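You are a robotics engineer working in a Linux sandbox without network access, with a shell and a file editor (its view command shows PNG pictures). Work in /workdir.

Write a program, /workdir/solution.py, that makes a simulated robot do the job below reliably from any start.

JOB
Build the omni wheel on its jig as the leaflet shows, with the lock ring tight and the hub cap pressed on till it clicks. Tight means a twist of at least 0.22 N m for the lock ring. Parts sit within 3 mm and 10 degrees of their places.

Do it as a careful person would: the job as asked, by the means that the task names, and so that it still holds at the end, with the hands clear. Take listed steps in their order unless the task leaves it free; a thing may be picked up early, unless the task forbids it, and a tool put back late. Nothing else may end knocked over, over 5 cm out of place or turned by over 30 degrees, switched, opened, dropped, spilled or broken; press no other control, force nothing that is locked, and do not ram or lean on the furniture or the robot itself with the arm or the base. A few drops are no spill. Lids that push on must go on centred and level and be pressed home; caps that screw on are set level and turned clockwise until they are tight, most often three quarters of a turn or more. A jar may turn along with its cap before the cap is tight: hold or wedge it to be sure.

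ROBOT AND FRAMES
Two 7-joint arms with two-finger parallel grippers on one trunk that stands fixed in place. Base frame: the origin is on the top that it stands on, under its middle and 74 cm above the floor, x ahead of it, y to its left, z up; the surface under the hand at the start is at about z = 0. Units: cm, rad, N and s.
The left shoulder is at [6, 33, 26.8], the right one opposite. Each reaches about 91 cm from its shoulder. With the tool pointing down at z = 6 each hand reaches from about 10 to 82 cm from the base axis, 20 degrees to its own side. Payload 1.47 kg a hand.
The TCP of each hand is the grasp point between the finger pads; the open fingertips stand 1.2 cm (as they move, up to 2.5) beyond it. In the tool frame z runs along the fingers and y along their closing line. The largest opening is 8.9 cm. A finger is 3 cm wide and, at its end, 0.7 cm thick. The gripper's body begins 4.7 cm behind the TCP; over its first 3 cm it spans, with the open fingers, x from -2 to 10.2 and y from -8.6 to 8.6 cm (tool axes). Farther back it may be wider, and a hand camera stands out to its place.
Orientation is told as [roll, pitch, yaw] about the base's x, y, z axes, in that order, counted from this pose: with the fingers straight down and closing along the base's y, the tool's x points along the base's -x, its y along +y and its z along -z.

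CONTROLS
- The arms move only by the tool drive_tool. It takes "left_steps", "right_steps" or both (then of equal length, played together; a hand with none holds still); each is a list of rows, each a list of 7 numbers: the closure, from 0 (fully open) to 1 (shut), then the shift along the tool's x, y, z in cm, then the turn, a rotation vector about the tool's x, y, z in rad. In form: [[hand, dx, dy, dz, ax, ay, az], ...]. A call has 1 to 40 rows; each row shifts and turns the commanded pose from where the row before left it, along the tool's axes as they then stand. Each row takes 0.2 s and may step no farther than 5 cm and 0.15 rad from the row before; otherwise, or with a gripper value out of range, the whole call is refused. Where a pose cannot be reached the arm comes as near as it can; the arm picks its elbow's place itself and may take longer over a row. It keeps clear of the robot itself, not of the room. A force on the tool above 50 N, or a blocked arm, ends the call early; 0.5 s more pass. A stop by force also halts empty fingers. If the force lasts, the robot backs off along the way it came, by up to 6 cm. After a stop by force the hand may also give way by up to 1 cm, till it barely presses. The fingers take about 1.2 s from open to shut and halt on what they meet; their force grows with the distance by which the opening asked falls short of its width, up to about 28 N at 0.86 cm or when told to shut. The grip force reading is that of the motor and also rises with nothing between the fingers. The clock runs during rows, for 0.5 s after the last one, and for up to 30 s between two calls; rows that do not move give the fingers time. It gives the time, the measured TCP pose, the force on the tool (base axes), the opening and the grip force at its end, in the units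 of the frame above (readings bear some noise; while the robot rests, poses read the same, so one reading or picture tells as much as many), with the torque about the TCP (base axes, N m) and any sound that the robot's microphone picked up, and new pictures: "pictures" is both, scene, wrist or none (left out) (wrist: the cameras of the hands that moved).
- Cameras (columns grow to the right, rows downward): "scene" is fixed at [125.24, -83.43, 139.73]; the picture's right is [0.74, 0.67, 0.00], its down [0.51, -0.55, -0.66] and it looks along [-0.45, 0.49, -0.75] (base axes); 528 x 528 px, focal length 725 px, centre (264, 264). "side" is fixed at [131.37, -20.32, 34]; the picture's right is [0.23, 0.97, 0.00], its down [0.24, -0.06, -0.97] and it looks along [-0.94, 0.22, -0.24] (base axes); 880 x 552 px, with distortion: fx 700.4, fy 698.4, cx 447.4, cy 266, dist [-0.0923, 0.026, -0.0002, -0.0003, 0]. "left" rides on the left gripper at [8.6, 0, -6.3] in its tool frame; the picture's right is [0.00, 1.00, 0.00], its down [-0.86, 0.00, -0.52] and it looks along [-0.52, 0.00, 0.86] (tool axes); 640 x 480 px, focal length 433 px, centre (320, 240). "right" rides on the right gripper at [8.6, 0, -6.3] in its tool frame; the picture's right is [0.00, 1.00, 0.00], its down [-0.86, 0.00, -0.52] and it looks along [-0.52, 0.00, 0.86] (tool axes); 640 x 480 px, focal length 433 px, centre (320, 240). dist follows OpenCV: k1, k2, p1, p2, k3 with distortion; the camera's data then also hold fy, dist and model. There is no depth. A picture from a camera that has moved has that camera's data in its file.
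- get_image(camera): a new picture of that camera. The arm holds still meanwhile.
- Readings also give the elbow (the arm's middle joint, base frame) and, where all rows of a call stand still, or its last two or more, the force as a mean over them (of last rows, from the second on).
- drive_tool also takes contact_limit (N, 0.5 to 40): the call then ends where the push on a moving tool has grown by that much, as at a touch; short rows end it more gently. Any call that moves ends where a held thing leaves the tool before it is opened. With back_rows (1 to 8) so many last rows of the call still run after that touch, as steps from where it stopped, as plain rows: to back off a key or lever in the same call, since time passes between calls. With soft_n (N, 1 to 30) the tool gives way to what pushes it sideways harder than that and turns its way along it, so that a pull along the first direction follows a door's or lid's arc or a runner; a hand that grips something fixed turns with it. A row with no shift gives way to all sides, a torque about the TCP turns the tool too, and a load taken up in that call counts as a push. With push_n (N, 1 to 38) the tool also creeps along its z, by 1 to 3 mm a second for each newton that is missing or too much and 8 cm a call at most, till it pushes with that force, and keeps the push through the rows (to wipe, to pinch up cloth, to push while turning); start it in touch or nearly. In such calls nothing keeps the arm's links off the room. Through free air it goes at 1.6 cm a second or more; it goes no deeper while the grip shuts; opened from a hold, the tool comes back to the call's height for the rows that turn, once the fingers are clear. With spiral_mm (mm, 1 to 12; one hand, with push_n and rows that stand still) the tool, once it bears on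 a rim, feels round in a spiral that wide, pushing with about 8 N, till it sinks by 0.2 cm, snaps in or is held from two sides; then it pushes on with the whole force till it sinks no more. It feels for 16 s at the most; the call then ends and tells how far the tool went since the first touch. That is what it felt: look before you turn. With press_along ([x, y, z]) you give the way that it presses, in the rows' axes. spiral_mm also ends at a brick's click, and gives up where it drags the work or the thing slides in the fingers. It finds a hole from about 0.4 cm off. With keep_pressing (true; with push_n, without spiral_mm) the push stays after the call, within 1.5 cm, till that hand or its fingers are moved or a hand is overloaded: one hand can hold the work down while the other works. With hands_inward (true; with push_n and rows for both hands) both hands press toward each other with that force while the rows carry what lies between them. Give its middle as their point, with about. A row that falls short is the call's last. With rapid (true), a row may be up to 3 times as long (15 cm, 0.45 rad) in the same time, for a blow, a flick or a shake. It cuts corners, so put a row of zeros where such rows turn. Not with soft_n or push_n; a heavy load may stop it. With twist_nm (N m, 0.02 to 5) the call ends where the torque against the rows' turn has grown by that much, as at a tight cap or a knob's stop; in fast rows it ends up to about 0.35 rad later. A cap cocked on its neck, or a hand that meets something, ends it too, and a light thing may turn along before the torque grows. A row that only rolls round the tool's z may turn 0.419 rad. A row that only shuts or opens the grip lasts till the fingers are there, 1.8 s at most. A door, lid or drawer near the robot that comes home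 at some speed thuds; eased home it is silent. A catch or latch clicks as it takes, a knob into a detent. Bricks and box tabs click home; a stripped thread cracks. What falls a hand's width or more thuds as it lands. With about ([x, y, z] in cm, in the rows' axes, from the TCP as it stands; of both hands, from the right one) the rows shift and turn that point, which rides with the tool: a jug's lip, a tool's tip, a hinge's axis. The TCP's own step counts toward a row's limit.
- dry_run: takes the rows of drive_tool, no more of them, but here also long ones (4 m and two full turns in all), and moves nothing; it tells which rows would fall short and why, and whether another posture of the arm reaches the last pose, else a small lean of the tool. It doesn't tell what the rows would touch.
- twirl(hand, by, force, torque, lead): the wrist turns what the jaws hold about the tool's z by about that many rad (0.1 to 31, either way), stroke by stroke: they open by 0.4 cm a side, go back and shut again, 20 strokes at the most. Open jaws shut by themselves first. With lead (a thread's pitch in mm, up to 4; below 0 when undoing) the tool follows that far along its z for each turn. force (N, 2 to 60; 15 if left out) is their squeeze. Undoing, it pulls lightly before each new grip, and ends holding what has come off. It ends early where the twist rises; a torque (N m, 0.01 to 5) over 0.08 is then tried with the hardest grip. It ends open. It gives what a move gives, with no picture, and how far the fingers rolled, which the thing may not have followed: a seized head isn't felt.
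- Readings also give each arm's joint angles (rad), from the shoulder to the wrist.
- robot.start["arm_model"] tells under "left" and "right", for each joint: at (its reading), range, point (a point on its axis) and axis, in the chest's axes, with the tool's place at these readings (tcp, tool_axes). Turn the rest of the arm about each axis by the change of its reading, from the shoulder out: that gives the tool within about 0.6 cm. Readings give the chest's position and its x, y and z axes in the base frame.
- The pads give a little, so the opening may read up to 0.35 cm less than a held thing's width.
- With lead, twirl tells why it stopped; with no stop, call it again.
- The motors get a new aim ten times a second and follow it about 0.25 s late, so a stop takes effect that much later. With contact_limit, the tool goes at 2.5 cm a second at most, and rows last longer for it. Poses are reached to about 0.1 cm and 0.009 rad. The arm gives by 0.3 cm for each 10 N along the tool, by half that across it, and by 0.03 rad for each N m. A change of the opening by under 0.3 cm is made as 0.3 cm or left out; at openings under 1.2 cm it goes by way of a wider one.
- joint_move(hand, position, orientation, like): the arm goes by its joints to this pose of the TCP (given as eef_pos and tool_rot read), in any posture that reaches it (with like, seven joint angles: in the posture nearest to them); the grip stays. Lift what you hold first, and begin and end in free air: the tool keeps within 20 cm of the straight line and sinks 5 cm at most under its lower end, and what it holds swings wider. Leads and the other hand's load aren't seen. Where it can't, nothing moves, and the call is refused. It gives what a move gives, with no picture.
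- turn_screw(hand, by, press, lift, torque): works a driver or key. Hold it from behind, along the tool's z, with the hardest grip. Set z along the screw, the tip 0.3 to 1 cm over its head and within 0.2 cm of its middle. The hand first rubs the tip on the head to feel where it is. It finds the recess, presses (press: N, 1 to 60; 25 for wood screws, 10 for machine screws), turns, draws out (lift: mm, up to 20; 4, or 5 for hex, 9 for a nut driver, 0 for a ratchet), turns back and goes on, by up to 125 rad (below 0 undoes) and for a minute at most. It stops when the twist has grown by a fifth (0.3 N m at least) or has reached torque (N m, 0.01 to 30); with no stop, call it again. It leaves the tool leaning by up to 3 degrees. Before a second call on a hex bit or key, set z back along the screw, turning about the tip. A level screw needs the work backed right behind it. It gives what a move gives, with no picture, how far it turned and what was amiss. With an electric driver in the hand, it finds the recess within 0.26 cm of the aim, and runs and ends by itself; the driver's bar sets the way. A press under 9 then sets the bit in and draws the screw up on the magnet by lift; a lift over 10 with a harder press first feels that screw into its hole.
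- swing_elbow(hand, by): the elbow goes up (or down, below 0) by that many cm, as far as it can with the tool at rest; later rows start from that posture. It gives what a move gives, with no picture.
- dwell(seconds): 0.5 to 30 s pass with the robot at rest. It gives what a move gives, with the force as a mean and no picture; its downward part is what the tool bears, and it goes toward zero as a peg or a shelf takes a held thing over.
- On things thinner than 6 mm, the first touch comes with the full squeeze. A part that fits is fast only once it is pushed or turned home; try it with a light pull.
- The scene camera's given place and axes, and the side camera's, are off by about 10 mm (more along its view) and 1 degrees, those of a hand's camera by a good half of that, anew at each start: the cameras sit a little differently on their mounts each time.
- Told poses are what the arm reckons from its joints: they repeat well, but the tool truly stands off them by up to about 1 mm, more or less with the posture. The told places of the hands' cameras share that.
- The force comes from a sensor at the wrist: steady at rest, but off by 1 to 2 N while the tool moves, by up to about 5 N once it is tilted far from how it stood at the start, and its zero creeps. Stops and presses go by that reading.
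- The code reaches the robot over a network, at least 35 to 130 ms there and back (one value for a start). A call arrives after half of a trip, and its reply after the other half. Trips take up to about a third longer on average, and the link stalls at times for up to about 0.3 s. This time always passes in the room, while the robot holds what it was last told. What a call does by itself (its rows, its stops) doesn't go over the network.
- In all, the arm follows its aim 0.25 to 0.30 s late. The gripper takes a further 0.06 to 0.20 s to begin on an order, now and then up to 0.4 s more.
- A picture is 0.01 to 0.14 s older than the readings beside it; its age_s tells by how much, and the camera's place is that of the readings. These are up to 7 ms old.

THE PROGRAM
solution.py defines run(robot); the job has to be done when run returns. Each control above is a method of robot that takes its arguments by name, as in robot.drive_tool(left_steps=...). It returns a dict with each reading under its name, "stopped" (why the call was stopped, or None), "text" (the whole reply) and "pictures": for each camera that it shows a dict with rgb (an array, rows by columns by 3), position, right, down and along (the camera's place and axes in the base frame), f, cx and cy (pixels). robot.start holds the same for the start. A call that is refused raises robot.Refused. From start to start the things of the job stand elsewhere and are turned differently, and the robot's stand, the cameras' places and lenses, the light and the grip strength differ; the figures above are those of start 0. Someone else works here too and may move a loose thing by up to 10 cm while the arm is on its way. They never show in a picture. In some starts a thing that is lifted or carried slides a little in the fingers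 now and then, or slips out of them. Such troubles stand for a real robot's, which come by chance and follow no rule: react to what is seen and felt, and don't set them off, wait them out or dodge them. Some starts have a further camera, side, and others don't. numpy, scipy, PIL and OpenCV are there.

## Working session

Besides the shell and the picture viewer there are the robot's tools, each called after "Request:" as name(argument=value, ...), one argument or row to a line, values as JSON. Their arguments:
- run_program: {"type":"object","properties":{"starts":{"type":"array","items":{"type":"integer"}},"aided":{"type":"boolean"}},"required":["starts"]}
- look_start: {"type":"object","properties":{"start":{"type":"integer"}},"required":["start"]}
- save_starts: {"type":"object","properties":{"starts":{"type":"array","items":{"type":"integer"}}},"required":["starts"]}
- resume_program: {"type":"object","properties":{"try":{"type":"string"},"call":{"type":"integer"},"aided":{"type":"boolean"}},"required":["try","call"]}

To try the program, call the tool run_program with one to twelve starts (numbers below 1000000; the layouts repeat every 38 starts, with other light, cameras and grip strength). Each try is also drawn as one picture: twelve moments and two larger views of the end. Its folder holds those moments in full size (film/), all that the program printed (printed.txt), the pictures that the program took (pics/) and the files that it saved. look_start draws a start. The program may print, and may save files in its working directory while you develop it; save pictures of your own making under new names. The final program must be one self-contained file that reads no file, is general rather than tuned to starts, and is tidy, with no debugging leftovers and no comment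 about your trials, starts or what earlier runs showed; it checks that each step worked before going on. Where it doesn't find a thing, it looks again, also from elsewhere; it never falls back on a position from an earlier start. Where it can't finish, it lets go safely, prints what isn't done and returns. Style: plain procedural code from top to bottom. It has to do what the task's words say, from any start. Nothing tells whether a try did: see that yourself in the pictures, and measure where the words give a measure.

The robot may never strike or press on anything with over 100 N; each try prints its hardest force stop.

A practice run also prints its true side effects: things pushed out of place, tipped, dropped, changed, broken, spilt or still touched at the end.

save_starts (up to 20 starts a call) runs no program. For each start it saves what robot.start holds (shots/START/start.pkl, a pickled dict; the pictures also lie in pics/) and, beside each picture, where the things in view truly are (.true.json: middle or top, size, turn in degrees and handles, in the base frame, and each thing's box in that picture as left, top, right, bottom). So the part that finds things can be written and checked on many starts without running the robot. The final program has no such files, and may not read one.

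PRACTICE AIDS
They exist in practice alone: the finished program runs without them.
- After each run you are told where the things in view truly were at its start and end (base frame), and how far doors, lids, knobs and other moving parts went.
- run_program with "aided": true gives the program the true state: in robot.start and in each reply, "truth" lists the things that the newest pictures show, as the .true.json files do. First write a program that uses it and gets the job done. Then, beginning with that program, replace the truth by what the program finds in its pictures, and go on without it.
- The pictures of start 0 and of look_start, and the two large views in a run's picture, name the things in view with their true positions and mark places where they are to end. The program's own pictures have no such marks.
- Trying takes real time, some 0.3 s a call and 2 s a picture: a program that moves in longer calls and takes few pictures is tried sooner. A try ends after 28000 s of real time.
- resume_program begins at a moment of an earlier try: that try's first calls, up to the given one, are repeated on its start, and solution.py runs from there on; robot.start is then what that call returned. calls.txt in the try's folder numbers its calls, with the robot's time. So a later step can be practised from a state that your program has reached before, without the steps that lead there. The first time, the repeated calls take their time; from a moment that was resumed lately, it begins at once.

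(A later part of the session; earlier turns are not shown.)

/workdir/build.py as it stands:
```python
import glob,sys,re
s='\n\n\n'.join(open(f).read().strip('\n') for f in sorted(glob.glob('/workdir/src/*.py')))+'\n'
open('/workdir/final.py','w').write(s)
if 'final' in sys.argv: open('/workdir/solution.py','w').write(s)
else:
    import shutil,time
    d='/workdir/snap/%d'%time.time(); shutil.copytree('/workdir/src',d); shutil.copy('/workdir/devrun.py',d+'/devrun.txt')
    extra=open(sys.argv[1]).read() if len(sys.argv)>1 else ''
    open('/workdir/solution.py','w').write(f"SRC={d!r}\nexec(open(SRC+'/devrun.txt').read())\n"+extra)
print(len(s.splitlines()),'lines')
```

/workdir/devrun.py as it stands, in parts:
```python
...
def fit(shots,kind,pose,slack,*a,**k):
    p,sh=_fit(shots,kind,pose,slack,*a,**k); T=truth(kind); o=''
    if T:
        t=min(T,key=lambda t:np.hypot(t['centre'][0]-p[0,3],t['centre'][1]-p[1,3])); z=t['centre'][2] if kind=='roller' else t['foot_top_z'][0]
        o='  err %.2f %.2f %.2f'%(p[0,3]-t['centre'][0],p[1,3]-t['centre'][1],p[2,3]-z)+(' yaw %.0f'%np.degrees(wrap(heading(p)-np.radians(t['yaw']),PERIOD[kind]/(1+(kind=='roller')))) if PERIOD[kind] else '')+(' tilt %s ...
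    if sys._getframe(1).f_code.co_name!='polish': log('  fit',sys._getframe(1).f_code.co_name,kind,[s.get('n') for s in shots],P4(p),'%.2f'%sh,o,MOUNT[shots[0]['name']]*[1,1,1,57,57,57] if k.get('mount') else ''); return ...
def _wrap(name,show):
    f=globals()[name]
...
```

```bash
cd /workdir; cat src/f_find.py
```

```text
# ---------------------------------------------------------------- finding things

SEEN = {kind: [] for kind in SHAPES}  # where things not yet built in were last seen: (score, pose); over 1 if from close by
BUILT = {}  # name: (kind, pose) of the jig and of the parts on it
COMPASS = np.arange(12) * np.pi / 6
ASKEW = 3.0  # the height noted for a part whose attitude is not known


def pieces(kind, pose, swell=1.0):
    return [apply(pose, piece * swell) for piece in SHAPES[kind]]


def screens_for(kind):
    """What may be mistaken for a loose part of this kind."""
    alike = {"hub": ("jig",), "grooved plate": ("jig",), "roller": ("roller",)}.get(kind, ())
    return [NOW["leaflet"]] + [piece for other, pose in BUILT.values() if other in alike for piece in pieces(other, pose, 1.1)]


def hiding(name=None):
    """What may hide a part: the leaflet and the wheel, save for the part of this name."""
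    return [NOW["leaflet"]] + [piece for other, part in BUILT.items() if other != name for piece in pieces(*part, 1.03)]


def note(shot):
    """Brings what is known of the loose things up to date with a picture."""
    close = shot["name"] in HANDS
    eye = camera(shot)
    middle, reach = (shift(*(eye[:2, 3] + 20 * eye[:2, 2])), 20 + eye[2, 3]) if close else (shift(35, 0), 70)

    def in_view(pose):
        corners = apply(pose, oblong(2, 2, 0, 2))
        return apart(pose, middle) < reach - 3 and visible(shot, corners[None], [NOW["leaflet"]]).all()

    for kind in SHAPES:
        if kind not in BUILT:
            level = shift(z=BOARD_TOP + ROLLER_R) if kind == "roller" else np.eye(4)
            new = [(score + close, pose) for score, pose in spot(shot, kind, level @ middle, reach, screens_for(kind)) if score > 0.45]
            if close:
                SEEN[kind] = new + [old for old in SEEN[kind] if not in_view(old[1]) and all(apart(old[1], p) > 3 for _, p in new)]
            else:
                SEEN[kind] += [one for one in new if all(apart(one[1], pose) > 4 for _, pose in SEEN[kind])]


def furnish(wanted=None, place=None, sure=1.65):
    """Enters what stands on the table as obstacles, except for the wanted part at its place."""
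    for name in [name for name in ROOM if name[0] in ("loose", "built")]:
        del ROOM[name]
    for kind, sightings in SEEN.items():
        for i, (score, pose) in enumerate(sightings):
            if score > sure and not (kind == wanted and (kind != "roller" or apart(pose, place) < 2.2)):
                ROOM["loose", kind, i] = prism(pose, corners_of(kind), -0.5 if kind == "roller" else 0.0)
    for name, (kind, pose) in BUILT.items():
        for top in {piece[:, 2].max() for piece in SHAPES[kind]} - {0.0}:
            ROOM["built", name, top] = prism(pose, np.vstack([piece for piece in SHAPES[kind] if piece[:, 2].max() == top]), 0.2)


def obstacles(group):
    return [name for name in ROOM if name[0] == group]


def fence(leaflet, margin):
    """Enters the leaflet and the wall behind it as obstacles."""
    NOW["leaflet"] = apply(leaflet, LEAFLET * (1.02 + 0.02 * margin))
    face = leaflet @ LEAFLET_FACE
    ROOM["leaflet"] = np.vstack([prism(leaflet, LEAFLET), np.r_[face[:3, 2], face[:3, 2] @ face[:3, 3]]]) + [0, 0, 0, margin]
    back, arms = leaflet[:3, 1], NOW["arms at start"]
    ROOM["wall"] = -np.array([np.r_[back, max(back @ leaflet[:3, 3] + 13.5 - margin, (arms[:, :3] @ back + arms[:, 3]).max() + 0.5)]])


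def fixed_views():
    return [look(name) for name in NOW["robot"].start["pictures"] if name not in HANDS]


def turning_views():
    """Pictures all round from both hands, each raised and turned on the spot."""
    for hand in HANDS:
        with contextlib.suppress(Trouble):
            rise(hand, max(1.0, 36 - tool(hand)[2, 3]))
            for angle in np.sign(joints(hand)[6]) * np.array([2.5, 1.5, 0.5, -0.5, -1.5, -2.5]):
                glide(hand, tool(hand) @ shift(yaw=angle - joints(hand)[6]))
                yield look(hand)
    yield from fixed_views()


def find_leaflet(shots):
    """Fences the leaflet off if one of these pictures shows it; a picture from a hand counts for more."""
    found = [(shot["name"] in HANDS, score, pose) for shot in shots for score, pose in [spot_leaflet(shot)] if score > 0.42]
    if found:
        close, _, pose = max(found, key=lambda item: 0.2 * item[0] + item[1])
        fence(pose, 1.5 if close else 4.0)
        return close, pose


def wider_views(middle):
    """Further and further looks for something that was not found: from the fixed cameras, then from all over the table."""
    yield
    for shot in fixed_views():
        note(shot)
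    yield
    spots = [shift(x, y) for x in (8, 30, 52, 76) for y in (-66, -44, -22, 0, 22, 44, 66)]
    for place in [middle] + sorted(spots, key=lambda place: apart(place, middle)):
        if min(gap_to(ROOM[name], place[None, :3, 3], 0) for name in ("wall", "leaflet")) > 0:
            hand = "left" if place[1, 3] > 0 else "right"
            furnish()
            outward = np.arctan2(place[1, 3] + 33 * SIDE[hand], place[0, 3] - 6)
            shot = view(hand, place[:3, 3] * [1, 1, 0], 38, outward + np.array([0.7, -0.7, 1.4, -1.4, 2.2, -2.2, 3.1]))
            for shot in [shot] + fixed_views()[:1] if shot else []:
                note(shot)
            yield


def views_round(point, far):
    """Pictures of a point from three sides, by whichever hand gets there."""
    furnish()
    for hand in sorted(NOW["ready"], key=lambda hand: hand != NOW["busy"]):
        set_jaws(hand, OPEN)
        yaw, roll = heading(tool(hand) @ DOWN), joints(hand)[6]
        shots = [view(hand, point, far, yaw + roll - turn + np.array([0, 0.3, -0.3, 0.6, -0.6]))
                 for turn in np.copysign(1, roll) * np.array([2.0, 0.0, -2.0])]
        shots = [shot for shot in shots if shot]
        if len(shots) >= 2:
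            return shots
    raise Trouble("no hand gets a look at it")


def resting(kind, pose):
    """Whether the part stands upright on the table, or a roller lies level on the table or its board."""
    levels = ROLLER_R + np.array([0, BOARD_TOP]) if kind == "roller" else np.zeros(1)
    return np.abs(pose[2, 3] - levels).min() < 0.35 and pose[2, 2] > (0.96 if kind == "hub cap" else 0.997)


def remember(kind, pose):
    """Notes a place at which the part is to be looked for first."""
    if resting(kind, pose):
        pose = shift(*pose[:2, 3], pose[2, 3] * (kind == "roller"), heading(pose))
    SEEN[kind].append((4.0, pose))


def forget(kind, pose):
    SEEN[kind] = [(score, other) for score, other in SEEN[kind] if kind == "roller" and apart(other, pose) > 2.2]


def doubt(kind, place):
    """Marks what was seen at this place as perhaps lying askew, by raising it off the table."""
    SEEN[kind] = [(score, shift(*pose[:2, 3], ASKEW) if apart(pose, place) < 2.2 and resting(kind, pose) else pose)
                  for score, pose in SEEN[kind]]


def examine(kind, guess):
    """The pose, in any attitude, of a part that has fallen near the guess."""
    known = [("roller", pose) for score, pose in SEEN["roller"] if score > 1.65 and resting("roller", pose)]
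    alike = screens_for(kind) + [piece for part in known if kind == "roller" for piece in pieces(*part, 1.2)]
    first = point = np.r_[guess[:2, 3], 2.0]
    for _ in range(6):
        shots = views_round(point, 38 if point is first else 24)
        for shot in shots:
            note(shot)
        score, pose = hunt(shots, kind, point, alike, hiding())
        if score < 0.15:
            break
        pose, share = polish(shots, kind, pose, hiding())
        pose = shift(z=max(0.0, -lowest(kind, pose))) @ pose
        middle = apply(pose, middle_of(kind))
        if point is first or np.linalg.norm(middle - point) > 5:
            point = middle
        elif share < 0.45:
            alike, point = alike + pieces(kind, pose, 1.3), first
        elif kind == "roller":
            return shift(*middle, heading(pose)) @ leaning(-np.arcsin(pose[2, 0]))
        elif kind == "hub cap" and not bore_shows(shots, pose):
            return fit(shots, kind, turned_over(kind, pose), freedom(kind, 0.5, 0.5, 0.1), hiding())[0]
        else:  # the ring and the grooved plate look alike from both sides
            upward = {"lock ring": guess[:3, 2] + [0, 0, 0.5], "grooved plate": np.array([0, 0, 1])}.get(kind, pose[:3, 2])
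            return pose if pose[:3, 2] @ upward > 0 else turned_over(kind, pose)
    raise Trouble("it is not to be seen there")


def places(kind):
    """Places where a thing may be, the likeliest first; a place counts for less each time that it is tried."""
    tried = []
    middle = next((pose for _, pose in SEEN[kind]), BUILT["jig"][1] if BUILT else shift(35, 0))
    for _ in wider_views(middle):
        for _ in range(12):
            merit = [score - 0.5 * sum(apart(pose, old) < 3 for old in tried) for score, pose in SEEN[kind]]
            if max(merit, default=0) < 0.45:
                break
            tried.append(SEEN[kind].pop(int(np.argmax(merit)))[1])
            yield tried[-1]


def locate(shot, kind, guess):
    """The exact pose of a loose part near the guess, or None."""
    found = [(score - 0.02 * apart(pose, guess), pose) for score, pose in spot(shot, kind, guess, 13, screens_for(kind)) if score > 0.35]
    screens = hiding()
    for _, pose in sorted(found, key=lambda item: -item[0])[:2]:
        pose = snap(shot, kind, pose, 1.0, 0.08 if "plate" in kind else PERIOD[kind] / 2, screens)
        pose, share = fit([shot], kind, pose, freedom(kind, 1.0, 1.0 * (kind == "roller"), 0.0, 0.2), screens)
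        if share > SURE[kind]:
            return pose


def calibrate(hand, jig):
    """Measures the jig from four sides, and with it how the hand's camera sits on its mount."""
    outward = np.arctan2(jig[1, 3] + 33 * SIDE[hand], jig[0, 3] - 6)
    shots = []
    for turn, ahead, aside, far in ((0.8, 3, 5, 21), (2.3, -2, -5, 25), (-2.3, 3, -5, 20), (-0.8, -2, 5, 23)):
        yaw = outward + turn * -np.sign(joints(hand)[6] if not shots else shots[0]["roll"])
        shot = view(hand, apply(shift(*jig[:2, 3], 0, yaw), (ahead, aside, 0)), far, yaw + np.array([0, 0.3, -0.3, 0.6, -0.6]))
        if shot:
            shot["roll"] = shots[0]["roll"] if shots else joints(hand)[6]
            shots.append(shot)
    if len(shots) >= 3:
        pose, share = fit(shots, "jig", jig, [1, 1, 0.02, 0.004, 0.004, 0.1], spans=(24, 18, 12, 8, 5, 3, 2.5), mount=True)
        if share > SURE["jig"]:
            for shot in shots:
                note(shot)
            NOW["ready"].append(hand)
            return shift(*pose[:3, 3], heading(pose))
    MOUNT[hand] = np.zeros(6)


def survey(robot):
    """Finds the leaflet and the jig, and makes the hands' cameras exact."""
    NOW.update(robot=robot, reading=robot.start, heard="", busy=None, ready=[])
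    for hand in HANDS:
        NOW[hand] = {"closure": 0.0, "load": None, "aim": tool(hand), "setbacks": 0}
        ROOM[hand] = prism(shift(6, -33 * SIDE[hand]), turned([(6.6, 1.3)]))
    NOW["arms at start"] = np.vstack([standing(hand) for hand in HANDS])
    shots = [shot_of(robot.start, name) for name in robot.start["pictures"]]
    leaflet = find_leaflet(shots) or next(filter(None, (find_leaflet([shot]) for shot in turning_views())), None)
    if not leaflet:
        raise Trouble("the leaflet is nowhere to be seen")
    for shot in sorted(shots, key=lambda shot: shot["name"] != "scene"):
        note(shot)
    for guess in places("jig"):
        hands = sorted(HANDS, key=lambda hand: abs(apart(guess, shift(6, -33 * SIDE[hand])) - 45))
        shot = view(hands[0], guess[:3, 3], 32, sorted(COMPASS, key=lambda yaw: abs(wrap(yaw - heading(tool(hands[0]) @ DOWN)))))
        found = spot(shot, "jig", guess, 12, [NOW["leaflet"]]) if shot else []
        jig = calibrate(hands[0], found[0][1]) if found and found[0][0] > 0.6 else None
        if jig is not None:
            break
    else:
        raise Trouble("the jig is nowhere to be seen")
    BUILT["jig"], SEEN["jig"], NOW["origin"] = ("jig", jig), [], jig
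    furnish()
    face = leaflet[1] @ LEAFLET_FACE
    shot = view(hands[0], apply(face, (0, 3, 12)), 28, heading(face) + np.pi / 2 + np.array([0, 0.3, -0.3, 0.6, -0.6]))
    find_leaflet([shot] if shot else [])
    calibrate(hands[1], jig)
```

```bash
cd /workdir; cat src/g_job.py
```

```text
# ---------------------------------------------------------------- handling parts

PARTS = {"hub": 1, "grooved plate": 1, "roller": 6, "cover plate": 1, "lock ring": 1, "hub cap": 1}
# width in the fingers, opening round it, height of the fingertips over the part's origin, turn of the tool against the part
GRIP = {"hub": (2.8, 5.4, 1.6, np.pi / 6), "grooved plate": (6.8, 8.2, 0.15, np.pi / 2), "roller": (2.67, 4.0, -0.3, 0.0),
        "cover plate": (4.28, 6.0, 0.55, 0.0), "lock ring": (4.55, 6.2, 0.25, 0.0), "hub cap": (2.76, 4.5, 0.4, 0.0)}
ROUND = {"hub": (4.38, 0.6), "lock ring": (4.55, 0.56), "hub cap": (2.76, 0.56)}  # width and height of the band that is gripped after a fall
PLATE_BY_RIM = (4.8, 6.2, 0.3, np.pi / 2)  # leaning fingers reach the rim round the plate's hole with their corners
# heights of the part's origin where it first meets the wheel and where it is home, and the part that it is aimed by
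SEAT = {"hub": (JIG_POST, JIG_SEAT, "jig"), "grooved plate": (8.1, 3.7, "hub"), "roller": (5.3, 4.3, "grooved plate"),
        "cover plate": (8.1, 4.6, "grooved plate"), "lock ring": (8.1, 6.9, "cover plate"), "hub cap": (8.1, 8.0, "lock ring")}
HOME = {"lock ring": 6.0, "hub cap": 7.4}
STRUCK = {"grooved plate": "hub", "roller": "roller", "cover plate": "roller"}  # what a part may knock loose as it falls
PITCH = 0.15
TWIST = 0.35  # N m, safely above the 0.22 that counts as tight
ROLLER_DROP = 0.7  # the spokes keep the fingers from going lower
HOVER = 9.0
DIRECT = {"hub": 0.35, "grooved plate": 0.0, "roller": 0.45, "cover plate": 0.25, "lock ring": 0.0, "hub cap": 0.25}  # greatest lean for building


def grip_of(kind, tilt):
    return PLATE_BY_RIM if kind == "grooved plate" and tilt else GRIP[kind]


def holds(kind, tilt):
    """Poses of the tool, in the part's frame, that grip it with the fingers leaning by this much."""
    width, _, tips, first = grip_of(kind, tilt)
    corner = 1.5 * np.sign(tilt)
    middling = np.clip(0.45 / np.tan(2 * abs(tilt) + 1e-6), -0.3, 1.2)  # keeps the line of contact well inside the pads
    lean = shift(x=-np.sign(tilt) * middling) @ leaning(tilt) @ shift(x=corner, z=-tip_reach(width))
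    step = SIXTH if kind == "cover plate" else PERIOD[kind] or np.pi / 6
    return [shift(z=tips, yaw=first + yaw) @ DOWN @ lean for yaw in np.arange(0, 2 * np.pi - 0.01, step)]


def upright_lean(load):
    """The lean of the tool at which a load so held stands upright."""
    return np.arctan2(load[0, 2], -load[2, 2])


def righting_holds(kind, pose):
    """Holds on a round part in any attitude, with the closing line level, so that leaning the tool turns the part upright."""
    width, height = ROUND[kind]
    centre, axis = apply(pose, (0, 0, height)), pose[:3, 2]
    room = centre[2] - lowest(kind, pose) - 0.12
    deep = np.clip(room - 0.3, 0.3, 0.6)
    for yaw in COMPASS if abs(axis[2]) > 0.97 else np.arctan2(axis[1], axis[0]) + np.array([0, np.pi]):
        for lean in (0.0, 0.25, -0.25, 0.5, -0.5, 0.75, 1.05):
            aside = np.sign(lean) * np.clip(1.5 - (room - deep * np.cos(lean)) / max(abs(np.sin(lean)), 0.01), -0.3, 1.25)
            hold = np.linalg.inv(pose) @ shift(*centre, yaw) @ DOWN @ leaning(lean) @ shift(x=aside, z=deep - tip_reach(width))
            needed = upright_lean(np.linalg.inv(hold))
            left = abs(needed - np.clip(needed, -0.5, 1.05))
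            yield 8 * max(left - 0.45, 0) + 6 * (left > 1.7) + 2 * abs(lean), (width, width + 1.7), [hold], False


def grips(kind, pose):
    """The ways to take a part, the best first: (cost, width and opening, holds, whether it can be built in so held)."""
    if kind in ROUND and not resting(kind, pose):
        return sorted(righting_holds(kind, pose), key=lambda grip: grip[0])
    tilts = (0.0, 0.1, -0.1, 0.2, -0.2, 0.3, -0.3, 0.4, -0.4, 0.5, -0.5, 0.6, -0.6, 0.75, -0.75, 0.9, 1.05)
    return [(8 * abs(tilt), grip_of(kind, tilt)[:2], holds(kind, tilt), abs(tilt) <= DIRECT[kind] and resting(kind, pose))
            for tilt in tilts if kind != "grooved plate" or not 0 < abs(tilt) < 0.45]


def seats(kind):
    """The poses at which the part may be let go on the wheel."""
    _, height, under = SEAT[kind]
    base = BUILT[under][1]
    if kind == "roller":
        weight = np.exp(1j * SIXTH * np.arange(6))  # the loose plate tips if its load is more lopsided than one roller
        lopsided = np.abs(weight + sum(weight[k] for k in range(6) if ("roller", k) in BUILT))
        empty = [k for k in range(6) if ("roller", k) not in BUILT]
        empty = [k for k in empty if lopsided[k] < 1.1] or empty
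        return [bay(k) @ shift(z=ROLLER_DROP, yaw=turn) for k in empty for turn in (0, np.pi)]
    return [shift(*base[:2, 3], height, heading(base) + yaw) for yaw in np.arange(0, 2 * np.pi - 0.01, PERIOD[kind] or np.pi / 12)]


def bay(k):
    plate = BUILT["grooved plate"][1]
    return shift(*plate[:2, 3], SEAT["roller"][1], heading(plate) + k * SIXTH) @ shift(x=ROLLER_ORBIT, yaw=np.pi / 2)


def way_down(hand, kind, hold, targets, height, ignore):
    """The easiest of these targets to bring a part down to from this far above: (cost, postures, target)."""
    extra = hand_balls(GRIP[kind][0] + 1.0, (kind, np.linalg.inv(hold)))
    options = [(*posture(hand, [shift(z=z) @ target @ hold for z in (height, height / 2, 0)], extra, ignore, -0.5), target)
               for target in targets]
    return min(options, key=lambda option: option[0])


def way_to_seat(hand, kind, hold):
    top = SEAT[kind][0] + (6 if kind in ("hub", "roller") else 4)
    return way_down(hand, kind, hold, seats(kind), top - seats(kind)[0][2, 3], obstacles("built"))


def plan_grip(kind, pose, dice):
    """The best way to take the part: (hand, hold, width and opening, postures, whether it can go straight on to the wheel)."""
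    furnish(kind, pose)
    back = frame(HOVER / 2 * (np.eye(3) if kind in ROUND else pose)[:3, 2]) @ pose
    passes = [[], obstacles("loose")]
    if not resting(kind, pose):
        low = [name for name in obstacles("built") if ROOM[name][-1, 3] < apply(pose, middle_of(kind))[2]]
        passes = [low, low + passes[1], [name for name in obstacles("built") if name[1] != "hub"] + low + passes[1]]
    best = (np.inf, None)
    for ignore in passes:
        for price, jaws, options, buildable in grips(kind, pose):
            for hand in NOW["ready"] if price < best[0] else ():
                ways = [(*posture(hand, [at @ hold for at in (shift(z=HOVER / 2) @ back, back, pose)], hand_balls(jaws[1]), ignore, -0.6), hold)
                        for hold in options]
                cost, postures, hold = min(ways, key=lambda way: way[0] + dice())
                if postures is not None:
                    onward = min(way_to_seat(hand, kind, hold)[0], 9) if buildable else 9 * resting(kind, pose)
                    cost += price + onward + dice() + (hand != NOW["busy"]) + NOW[hand]["setbacks"]
                    best = min(best, (cost, (hand, hold, jaws, postures, onward < 9)), key=lambda option: option[0])
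        if best[1]:
            NOW["busy"] = best[1][0]
            return best[1]
    raise Trouble("no hand reaches it")


def take(kind, guess, dice):
    """Looks at the part, grips it and lifts it. Gives the hand and whether it can go straight on to the wheel."""
    hand, _, (_, wide), postures, _ = plan_grip(kind, guess, dice)
    set_jaws(hand, wide)
    travel(hand, postures)
    first = look(hand)
    note(first)
    pose = locate(first, kind, guess)
    if pose is None:
        raise Trouble("it is not where it seemed to be")
    hand, hold, (width, wide), postures, direct = plan_grip(kind, pose, dice)
    set_jaws(hand, wide)
    travel(hand, postures)
    glide(hand, shift(z=4.5) @ pose @ hold)
    second = look(hand)
    screens = hiding()
    pose, _ = fit([first, second], kind, pose, freedom(kind, 1.0, 1.0, 0.0, 0.2), screens, (14, 9, 5, 3, 2.5))
    for level in np.array([0.0, BOARD_TOP]) + ROLLER_R * (kind == "roller"):
        if abs(pose[2, 3] - level) < 0.4:
            pose = shift(z=level - pose[2, 3]) @ pose
    pose, share = fit([second], kind, pose, freedom(kind, 1.0, 0.0, 0.0, 0.2), screens, (12, 8, 5, 3, 2.5))
    if share < SURE[kind]:
        note(second)
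        raise Trouble("it has been moved")
    goal = pose @ hold
    glide(hand, shift(z=4.5) @ goal)
    if glide(hand, goal, contact_limit=5) and tool(hand)[2, 3] > goal[2, 3] + 0.3:
        raise Trouble("the fingers met something")
    set_jaws(hand, width - 1.3)
    shot = look(hand)
    pose, share = fit([shot], kind, pose, freedom(kind, 0.5, 0.0, 0.0, 0.1), screens, (12, 8, 5, 3, 2.5))
    if abs(opening(hand) - width) > 0.35 or share < 0.8 * SURE[kind]:
        raise Trouble("the grip is not right")
    forget(kind, pose)
    NOW[hand]["load"] = (kind, np.linalg.inv(tool(hand)) @ pose)
    NOW[hand]["gripped"] = (NOW[hand]["load"][1], seen_in_hand(hand, shot)[0])
    NOW["origin"] = pose
    rise(hand, HOVER)
    return hand, direct


def seen_in_hand(hand, shot):
    """The load's pose in the tool's frame as the picture shows it, and how well it shows; it can move only along the pads."""
    kind, load = NOW[hand]["load"]
    slack = [0.5, 0.05, 0.5, 0.01, 0.2, 0.01]
    tries = [fit([shot], kind, tool(hand) @ load, slack, (), spans, about=tool(hand)) for spans in ((5, 3, 2.5), (30, 20, 12, 6, 3, 2.5))]
    pose, share = max(tries, key=lambda found: found[1])
    return np.linalg.inv(tool(hand)) @ pose, share


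def check_load(hand, shot):
    """Corrects the load's pose by what it has slid since it was gripped; gives the tool's pose in the part's frame.

    A picture tells little along the line of sight, so a change along it counts as a slide downward as far as it can.
    """
    kind, (load, before) = NOW[hand]["load"][0], NOW[hand]["gripped"]
    after, share = seen_in_hand(hand, shot)
    if share < 0.7 * SURE[kind]:
        raise Trouble("it has shifted in the fingers")
    change = between(before, after)
    sight = apply(np.linalg.inv(before), EYE[:3, 3])
    sight /= np.linalg.norm(sight)
    change[:3] -= sight * np.clip(change[:2] @ sight[:2] / (sight[:2] @ sight[:2]), -0.35, 0.35)
    change[3:] *= np.linalg.norm(change[3:]) > (0.1 if kind == "roller" else 0.05)
    NOW[hand]["load"] = (kind, load @ nudge(change))
    return np.linalg.inv(load @ nudge(change))


def load_at(hand):
    return tool(hand) @ NOW[hand]["load"][1]


def let_go(hand, height):
    kind, pose = NOW[hand]["load"][0], load_at(hand)
    set_jaws(hand, opening(hand) + (0.75 if kind == "roller" else 1.1))
    NOW[hand]["load"] = None
    rise(hand, height)
    return pose


def put_down(hand):
    """Lowers the held part till it stands and lets go of it."""
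    kind = NOW[hand]["load"][0]
    for height, pace, force in ((1.5, 0.5, 4), (-0.4, 0.2, 3)):
        if glide(hand, shift(z=height - lowest(kind, load_at(hand))) @ tool(hand), pace=pace, contact_limit=force):
            break
    remember(kind, let_go(hand, HOVER))


def free_spots(kind, here):
    """Free spots between things that are known to stand on the table, the handiest first."""
    furnish(sure=0.7)
    jig, dice = BUILT["jig"][1], np.random.default_rng(0)
    marks = [NOW["origin"], jig, shift(14, -33), shift(14, 33)] + [pose for seen in SEEN.values() for score, pose in seen if score > 1.8]
    spots = dice.dirichlet(np.full(len(marks), 1.5 / len(marks)), 600) @ np.array([mark[:3, 3] for mark in marks])
    spots[:, 2] = 0.5
    gaps = [gap_to(faces, spots[:, None], 0) - 4 * (name in ("leaflet", *HANDS)) for name, faces in ROOM.items()]
    spare = np.min(gaps + [np.linalg.norm(spots, axis=1) - 12], 0) - np.linalg.norm(corners_of(kind)[:, :2], axis=1).max()
    cost = np.linalg.norm(spots - jig[:3, 3], axis=1) + 0.3 * np.linalg.norm(spots - here[:3, 3], axis=1) + 8 * np.maximum(4 - spare, 0)
    furnish()
    chosen = []
    for i in np.argsort(cost):
        if spare[i] > 0.8 and all(np.linalg.norm(spots[i, :2] - other) > 2.5 for other in chosen):
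            chosen.append(spots[i, :2])
    return chosen[:40]


def set_aside(hand):
    """Stands the held part, as nearly upright as may be, on a free spot from which a hand can bring it to the wheel."""
    kind, load = NOW[hand]["load"]
    hold, plain = np.linalg.inv(load), holds(kind, 0.0)[0]
    lean = upright_lean(load)
    if abs(lean - np.clip(lean, -0.5, 1.05)) > 1.8:  # it can't even be stood on its edge, so it is laid down flat
        lean = wrap(lean + np.pi)
    spots = free_spots(kind, load_at(hand))
    builders = [other for other in NOW["ready"] if way_to_seat(other, kind, plain)[0] < 5]
    for lean in dict.fromkeys(np.clip(lean, [-0.75, -0.5, -0.3], [1.05, 0.85, 0.6])):
        rest = DOWN @ leaning(lean) @ load
        rest[:3, 3] = 0
        fingers = apply(rest @ hold, np.vstack(finger_shapes(opening(hand))))
        rest[2, 3] = -min(lowest(kind, rest), fingers[:, 2].min())
        for x, y in spots:
            cost, postures, target = way_down(hand, kind, hold, [shift(x, y, 0, yaw) @ rest for yaw in COMPASS], HOVER, ())
            uprights = [shift(x, y, ROLLER_R * (kind == "roller"), heading(target) + yaw) for yaw in (0, np.pi)]
            if cost < 3 + 3 * abs(lean) and any(way_down(other, kind, plain, uprights, HOVER, ())[0] < 3.5 for other in builders):
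                travel(hand, postures)
                glide(hand, shift(z=3.8) @ target @ hold)
                return put_down(hand)
    raise Trouble("there is no free spot for it")


def retrieve(kind, guess, dice):
    """Finds a part that has fallen or lies askew and, unless it stands well on the table, stands it there."""
    pose = examine(kind, guess)
    forget(kind, pose)
    remember(kind, pose)
    if resting(kind, pose):
        return
    hand, hold, (width, wide), postures, _ = plan_grip(kind, pose, dice)
    ROOM["loose", kind] = prism(pose, corners_of(kind))
    set_jaws(hand, wide)
    travel(hand, postures)
    if glide(hand, tool_at(hand, postures[1]), contact_limit=5):
        raise Trouble("the fingers met something")
    glide(hand, pose @ hold, contact_limit=5)
    set_jaws(hand, width - 1.3)
    if abs(opening(hand) - width) > 0.4:
        raise Trouble("the grip is not right")
    forget(kind, pose)
    NOW[hand]["load"] = (kind, np.linalg.inv(tool(hand)) @ pose)
    hold, axis = np.linalg.inv(NOW[hand]["load"][1]), BUILT["hub" if "hub" in BUILT else "jig"][1]
    if apart(pose, axis) < 1.2 and pose[2, 2] > 0.7 and kind != "roller":  # cocked, it would draw the hub up with it
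        glide(hand, shift(*axis[:2, 3], pose[2, 3] + 0.4, heading(pose)) @ hold, contact_limit=8)
    elif "plate" in kind and pose[2, 2] < 0.7:
        glide(hand, pose @ shift(z=1.5) @ hold, contact_limit=8)
    if glide(hand, shift(z=HOVER + 1) @ tool(hand), contact_limit=12):
        remember(kind, let_go(hand, 3))
        raise Trouble("it is caught on something")
    set_aside(hand)


# ---------------------------------------------------------------- building

def remeasure(shots, name, extra=()):
    """Measures a part on the jig anew; the hub and the plates have some play and may have turned."""
    kind, pose = BUILT[name]
    screens = hiding(name) + list(extra)
    best = (0.6 * SURE[kind], pose)
    for turn in (0.0, 0.06, -0.06, 0.12, -0.12) if PERIOD[kind] == SIXTH else (0.0,):
        found, share = fit(shots, kind, pose @ shift(yaw=turn), freedom(kind, 0.3, 0.0, 0.0, 0.1), screens, (7, 4, 3, 2.5))
        if share > best[0] and apart(found, pose) < 0.35:
            best = (share + 0.05, found)
    BUILT[name] = (kind, best[1])
    for k in range(6):
        if ("roller", k) in BUILT:
            BUILT["roller", k] = ("roller", bay(k))


def go_over_seat(hand, kind, hold):
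    furnish()
    _, postures, seat = way_to_seat(hand, kind, hold)
    if postures is None:
        raise Blocked("the hand can't reach the seat")
    travel(hand, postures)
    return seat


def bring(hand):
    """Carries the held part to its seat and lowers it till it stands. Gives the seat."""
    kind, load = NOW[hand]["load"]
    mouth, height, under = SEAT[kind]
    seat = go_over_seat(hand, kind, np.linalg.inv(load))
    for _ in range(3):
        shot = look(hand)
        hold = check_load(hand, shot)
        remeasure([shot], under, pieces(kind, load_at(hand), 1.05))
        seat = min(seats(kind), key=lambda other: np.linalg.norm(between(seat, other)))
        above = shift(z=mouth + 0.7 - seat[2, 3]) @ seat
        glide(hand, above @ hold)
        hold = check_load(hand, look(hand))
        glide(hand, above @ hold)
        if kind == "roller":
            glide(hand, seat @ hold, pace=0.3, contact_limit=4)
        else:
            glide(hand, shift(z=-0.4) @ seat @ hold, pace=0.25, contact_limit=4)
            if load_at(hand)[2, 3] > height + 0.45:
                press(hand, 6, spiral_mm=4)
        if kind == "lock ring" and load_at(hand)[2, 3] < height - 0.3:
            NOW[hand]["load"] = (kind, turned_over(kind, NOW[hand]["load"][1]))
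            raise Trouble("the thread doesn't take it this way up")
        if load_at(hand)[2, 3] < seat[2, 3] + (0.2 if kind == "roller" else 0.45):
            return seat
        rise(hand, mouth + 4 - load_at(hand)[2, 3])
    raise Trouble("it doesn't go on")


def press(hand, force, **options):
    down = tool(hand)[:3, :3].T @ [0, 0, -1]
    drive(hand, [[NOW[hand]["closure"]] + [0.0] * 6] * 6, push_n=force, press_along=down.tolist(), **options)


def judge(shots, name, kind, seat):
    """Where the pictures show the part near its seat (None if they don't), and whether it is home."""
    slack = freedom(kind, 0.5, 0.5, 0.1 * (kind != "hub cap"), 0.1)  # the cap is too round to show a lean
    pose, share = fit(shots, kind, seat, slack, hiding(name), (12, 7, 4, 3, 2.5))
    if share < 0.6 * SURE[kind]:
        return None, False
    off = between(seat, pose)
    return pose, np.linalg.norm(off[:2]) < 0.35 and off[2] + 1.5 * np.linalg.norm(off[3:5]) < 0.3 and abs(off[5]) < 0.2


def inspect(kind):
    """Looks over the wheel from three sides and notes which parts of this kind are home, and which lie askew on it."""
    _, height, under = SEAT[kind]
    height = HOME.get(kind, height)
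    shots = views_round((*BUILT[under][1][:2, 3], height + 1), 20)
    if kind == "roller":
        remeasure(shots, under)
    base = BUILT[under][1]
    spots = {(kind, k): bay(k) for k in range(6)} if kind == "roller" else {kind: shift(*base[:2, 3], height, heading(base))}
    for name, seat in spots.items():
        pose, home = judge(shots, name, kind, seat)
        was_home = BUILT.pop(name, None)
        if home:
            BUILT[name] = (kind, seat if kind == "roller" else shift(*pose[:2, 3], height, heading(pose)))
        elif was_home or pose is not None:
            remember(kind, seat)


def screw_on(hand, seat):
    """Runs the lock ring down in long strokes and tightens it; tells whether it came tight."""
    width, hold = GRIP["lock ring"][0], holds("lock ring", 0.0)[0]
    set_jaws(hand, width + 1.2)
    if not NOW[hand]["load"]:
        seat = go_over_seat(hand, "lock ring", hold)
        glide(hand, seat @ hold)
    NOW[hand]["load"] = None
    rolls = np.linspace(-2.8, 2.8, 15)
    sweep = np.c_[np.tile(joints(hand)[:6], (len(rolls), 1)), rolls]
    make_room(hand, sweep)
    barred = rolls[leeway(hand, sweep, hand_balls(width + 1.2), obstacles("built")) < 0.3]
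    first = barred[barred < joints(hand)[6]].max(initial=-3.2) + 0.4
    last = barred[barred > joints(hand)[6]].min(initial=3.2) - 0.4

    def roll_to(angle, **options):
        turn = angle - joints(hand)[6]
        steps = int(abs(turn) / 0.4) + 1
        rows = [[NOW[hand]["closure"], 0, 0, 0, 0, 0, turn / steps] for _ in range(steps)]
        lead = PITCH * turn / (2 * np.pi) if options else 0.0
        rows.insert(steps // 2, [NOW[hand]["closure"], 0, 0, lead, 0, 0, 0])
        NOW[hand]["aim"] = NOW[hand]["aim"] @ shift(z=lead, yaw=turn)
        return drive(hand, rows, **options)

    def new_grip(angle):
        set_jaws(hand, width + 1.2)
        roll_to(angle)
        glide(hand, shift(*seat[:2, 3], HOME["lock ring"] + 0.15, heading(NOW[hand]["aim"] @ DOWN)) @ hold)

    left = 2 * np.pi * ((seat[2, 3] - HOME["lock ring"]) / PITCH - 0.6)
    while left > 0.1 and last - first > 1:
        new_grip(first)
        set_jaws(hand, width - 1.3)
        if roll_to(min(last, first + left), twist_nm=0.2):
            break
        left -= last - first
    for _ in range(8):
        new_grip((first + last) / 2)
        stopped = order("twirl", hand=hand, by=6.3, force=20, torque=TWIST, lead=10 * PITCH)
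        if "rose to the torque" in str(stopped):
            break
    set_jaws(hand, width + 1.6)
    rise(hand, 6)
    return "rose to the torque" in str(stopped)


def tighten(hand, seat):
    """Screws the lock ring on. Once it has been turned it is never pulled at, for the whole wheel would come with it."""
    for _ in range(3):
        try:
            if screw_on(hand, seat):
                inspect("lock ring")
                if count("lock ring"):
                    return
        except Trouble as trouble:
            print(f"lock ring: {trouble}")
            recover()
    raise Trouble("the lock ring doesn't come tight on its seat")


def press_on(hand, seat):
    """Presses the hub cap home, in the fingers first and then, if it hasn't clicked, with their tips."""
    for force in (10, 16):
        if "snap" not in NOW["heard"]:
            press(hand, force)
    if "snap" not in NOW["heard"]:
        let_go(hand, 3.5)
        set_jaws(hand, 0.0)
        tips = shift(*seat[:2, 3], seat[2, 3] + CAP_HIGH + tip_reach(0.0), heading(tool(hand) @ DOWN)) @ DOWN
        glide(hand, shift(z=1.0) @ tips)
        glide(hand, shift(z=-1.0) @ tips, pace=0.25, contact_limit=4)
        press(hand, 30)
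    if "snap" in NOW["heard"]:
        BUILT["hub cap"] = ("hub cap", shift(*seat[:2, 3], HOME["hub cap"]))


def recover():
    """Leaves both hands empty and above the things on the table."""
    for hand in HANDS:
        for step in (set_aside, put_down):
            if NOW[hand]["load"] and opening(hand) > OPEN * (1 - NOW[hand]["closure"]) + 0.6:
                with contextlib.suppress(Trouble):
                    rise(hand, max(0.1, 10 - load_at(hand)[2, 3]))
                    step(hand)
        if NOW[hand]["load"]:
            remember(NOW[hand]["load"][0], frame((*load_at(hand)[:2, 3], ASKEW), load_at(hand)[:3, :3]))
            NOW[hand]["load"] = None
            order("dwell", seconds=2)
        if tool(hand)[2, 3] < 11:
            with contextlib.suppress(Trouble):
                set_jaws(hand, min(OPEN, opening(hand) + 1))
                rise(hand, 13 - tool(hand)[2, 3])


def count(kind):
    return sum(other == kind for other, _ in BUILT.values())


def due():
    """The kinds of part that are still to go on, in their order."""
    return [kind for kind, number in PARTS.items() if count(kind) < number]


def mount(kind):
    """Fetches one part of this kind and builds it in, trying again where a step fails."""
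    dice, before = np.random.default_rng(len(BUILT)), count(kind)
    for hand in HANDS:
        NOW[hand]["setbacks"] = 0
    for attempt, guess in zip(range(24), places(kind)):
        carried, seat = False, None
        try:
            if not resting(kind, guess):
                retrieve(kind, guess, lambda: dice.uniform(0, 0.3 * attempt))
                if kind in STRUCK:
                    inspect(STRUCK[kind])
            else:
                hand, carried = take(kind, guess, lambda: dice.uniform(0, 0.3 * attempt))
                NOW["heard"] = ""
                seat = bring(hand) if carried else set_aside(hand)
                if carried and kind == "hub cap":
                    press_on(hand, seat)
                if carried and kind != "lock ring":
                    let_go(hand, 6) if NOW[hand]["load"] else rise(hand, 6)
        except Trouble as trouble:
            print(f"{kind}: {trouble}")
            if isinstance(trouble, Blocked):
                NOW[NOW["busy"]]["setbacks"] += 5
            else:
                doubt(kind, guess)
            recover()
        if kind == "lock ring" and seat is not None:
            tighten(hand, seat)
        elif carried and count(kind) == before:
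            inspect(kind)
        if count(kind) > before:
            SEEN[kind] = [(score, pose) for score, pose in SEEN[kind] if kind == "roller" and resting(kind, pose)]
        elif seat is not None:
            print(f"{kind}: it isn't home")
            remember(kind, seat)
        if count(kind) > before or due()[0] != kind:
            return
    raise Trouble(f"the {kind} could not be put on")


def run(robot):
    try:
        survey(robot)
        for _ in range(3 * sum(PARTS.values())):
            if due():
                mount(due()[0])
    except Trouble as trouble:
        print(f"Stopped: {trouble}.")
    recover()
    for hand in HANDS:
        if tool(hand)[2, 3] < 20:
            with contextlib.suppress(Trouble):
                rise(hand, 22 - tool(hand)[2, 3])
    print(f"Not put on: {', '.join(due())}." if due() else "The wheel is built.")
```

```bash
cd /workdir; python3 - <<'E'
s=open('devrun.py').read()
s=s.replace("if k.get('mount') else ''); return p,sh","if k.get('mount') else '')\n    return p,sh")
open('devrun.py','w').write(s)
E
sed -n 40,47p devrun.py | cut -c1-220; python3 build.py final; python3 -c "import ast;ast.parse(open('solution.py').read())"
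```

```text
        o='  err %.2f %.2f %.2f'%(p[0,3]-t['centre'][0],p[1,3]-t['centre'][1],p[2,3]-z)+(' yaw %.0f'%np.degrees(wrap(heading(p)-np.radians(t['yaw']),PERIOD[kind]/(1+(kind=='roller')))) if PERIOD[kind] else '')+(' tilt %s
    if sys._getframe(1).f_code.co_name!='polish': log('  fit',sys._getframe(1).f_code.co_name,kind,[s.get('n') for s in shots],P4(p),'%.2f'%sh,o,MOUNT[shots[0]['name']]*[1,1,1,57,57,57] if k.get('mount') else '')
    return p,sh
def _wrap(name,show):
    f=globals()[name]
    def g(*a,**k):
        r=f(*a,**k); log(name,show(r,*a)); return r
    globals()[name]=g
1705 lines
```

Request:
run_program(
  starts=[1,3],
)

```text
start 1: the program ran to its end; ended at 810 s after 513 calls; force stops 0; side effects: none; picture: runs/024_start1/film.png
truly, at the start (base frame, cm): wheel hub middle [31.8, 14.8, 2.8], turned -154.0 degrees; grooved plate middle [-9.3, 18.3, 0.5], turned -15.0 degrees; cover plate middle [18.6, 27.4, 0.7], turned 134.0 degrees; roller middle [33.3, -25.7, 2.4], turned -112.0 degrees; roller middle [40.7, -28.7, 2.4], turned 68.0 degrees; roller middle [35.1, -21.0, 2.4], turned -112.0 degrees; roller middle [42.5, -24.1, 2.4], turned 68.0 degrees; roller middle [37.0, -16.4, 2.4], turned -112.0 degrees; roller middle [44.4, -19.3, 2.4], turned -112.0 degrees; lock ring middle [49.2, -1.3, 0.6], turned 31.0 degrees; hub cap middle [11.5, 5.8, 0.8], turned -99.0 degrees; wheel leaflet middle [51.6, 21.3, 13.3], turned -44.0 degrees; roller board middle [38.8, -22.6, 0.7], turned -22.0 degrees
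truly, at the end (base frame, cm): wheel hub middle [25.8, 4.6, 5.3], turned -170.0 degrees; grooved plate middle [25.8, 4.6, 4.1], turned 70.0 degrees; cover plate middle [25.8, 4.6, 5.3], turned -170.0 degrees; roller middle [30.8, 5.5, 4.3], turned 10.0 degrees; roller middle [29.1, 0.6, 4.3], turned -50.0 degrees; roller middle [27.6, 9.4, 4.3], turned 70.0 degrees; roller middle [24.0, -0.3, 4.3], turned 70.0 degrees; roller middle [22.5, 8.6, 4.3], turned -50.0 degrees; roller middle [20.7, 3.7, 4.3], turned -170.0 degrees; lock ring middle [25.8, 4.6, 6.5], turned 27.0 degrees; hub cap middle [25.8, 4.6, 8.2], turned -69.0 degrees; wheel leaflet middle [51.6, 21.3, 13.3], turned -44.0 degrees; roller board middle [38.8, -22.7, 0.7], turned -22.0 degrees
hub: no hand reaches it
hub: no hand reaches it
hub: no hand reaches it
The wheel is built.

start 3: the program ran to its end; ended at 919 s after 548 calls; force stops 0; side effects: none; picture: runs/024_start3/film.png
truly, at the start (base frame, cm): wheel hub middle [52.2, 8.0, 2.8], turned -104.0 degrees; grooved plate middle [85.9, 13.8, 0.5], turned 125.0 degrees; cover plate middle [81.7, -8.1, 0.7], turned 17.0 degrees; roller middle [37.7, 13.3, 2.4], turned 93.0 degrees; roller middle [29.7, 13.0, 2.4], turned -87.0 degrees; roller middle [37.9, 8.3, 2.4], turned 93.0 degrees; roller middle [29.9, 8.0, 2.4], turned -87.0 degrees; roller middle [38.1, 3.3, 2.4], turned 93.0 degrees; roller middle [30.1, 3.0, 2.4], turned 93.0 degrees; lock ring middle [23.3, -9.7, 0.6], turned 40.0 degrees; hub cap middle [63.4, -12.7, 0.8], turned -66.0 degrees; wheel leaflet middle [42.0, -35.1, 13.3], turned 177.0 degrees; roller board middle [33.9, 8.2, 0.7], turned -177.0 degrees
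truly, at the end (base frame, cm): wheel hub middle [50.0, -6.5, 5.3], turned -123.0 degrees; grooved plate middle [50.0, -6.5, 4.1], turned -4.0 degrees; cover plate middle [50.0, -6.5, 5.3], turned 56.0 degrees; roller middle [47.1, -10.8, 4.3], turned -123.0 degrees; roller middle [52.3, -11.2, 4.3], turned 117.0 degrees; roller middle [55.2, -6.9, 4.3], turned -3.0 degrees; roller middle [44.8, -6.3, 4.3], turned -3.0 degrees; roller middle [52.9, -2.2, 4.3], turned -123.0 degrees; roller middle [47.7, -1.9, 4.3], turned -64.0 degrees; lock ring middle [50.0, -6.5, 6.5], turned 47.0 degrees; hub cap middle [50.0, -6.5, 8.2], turned -51.0 degrees; roller board middle [33.9, 8.1, 0.7], turned -177.0 degrees; wheel leaflet middle [42.0, -35.1, 13.3], turned 177.0 degrees
cover plate: it has been moved
The wheel is built.
```

```bash
cd /workdir; cp solution.py fallback_024.py; python3 build.py x_slip.py
```

```text
1705 lines
```

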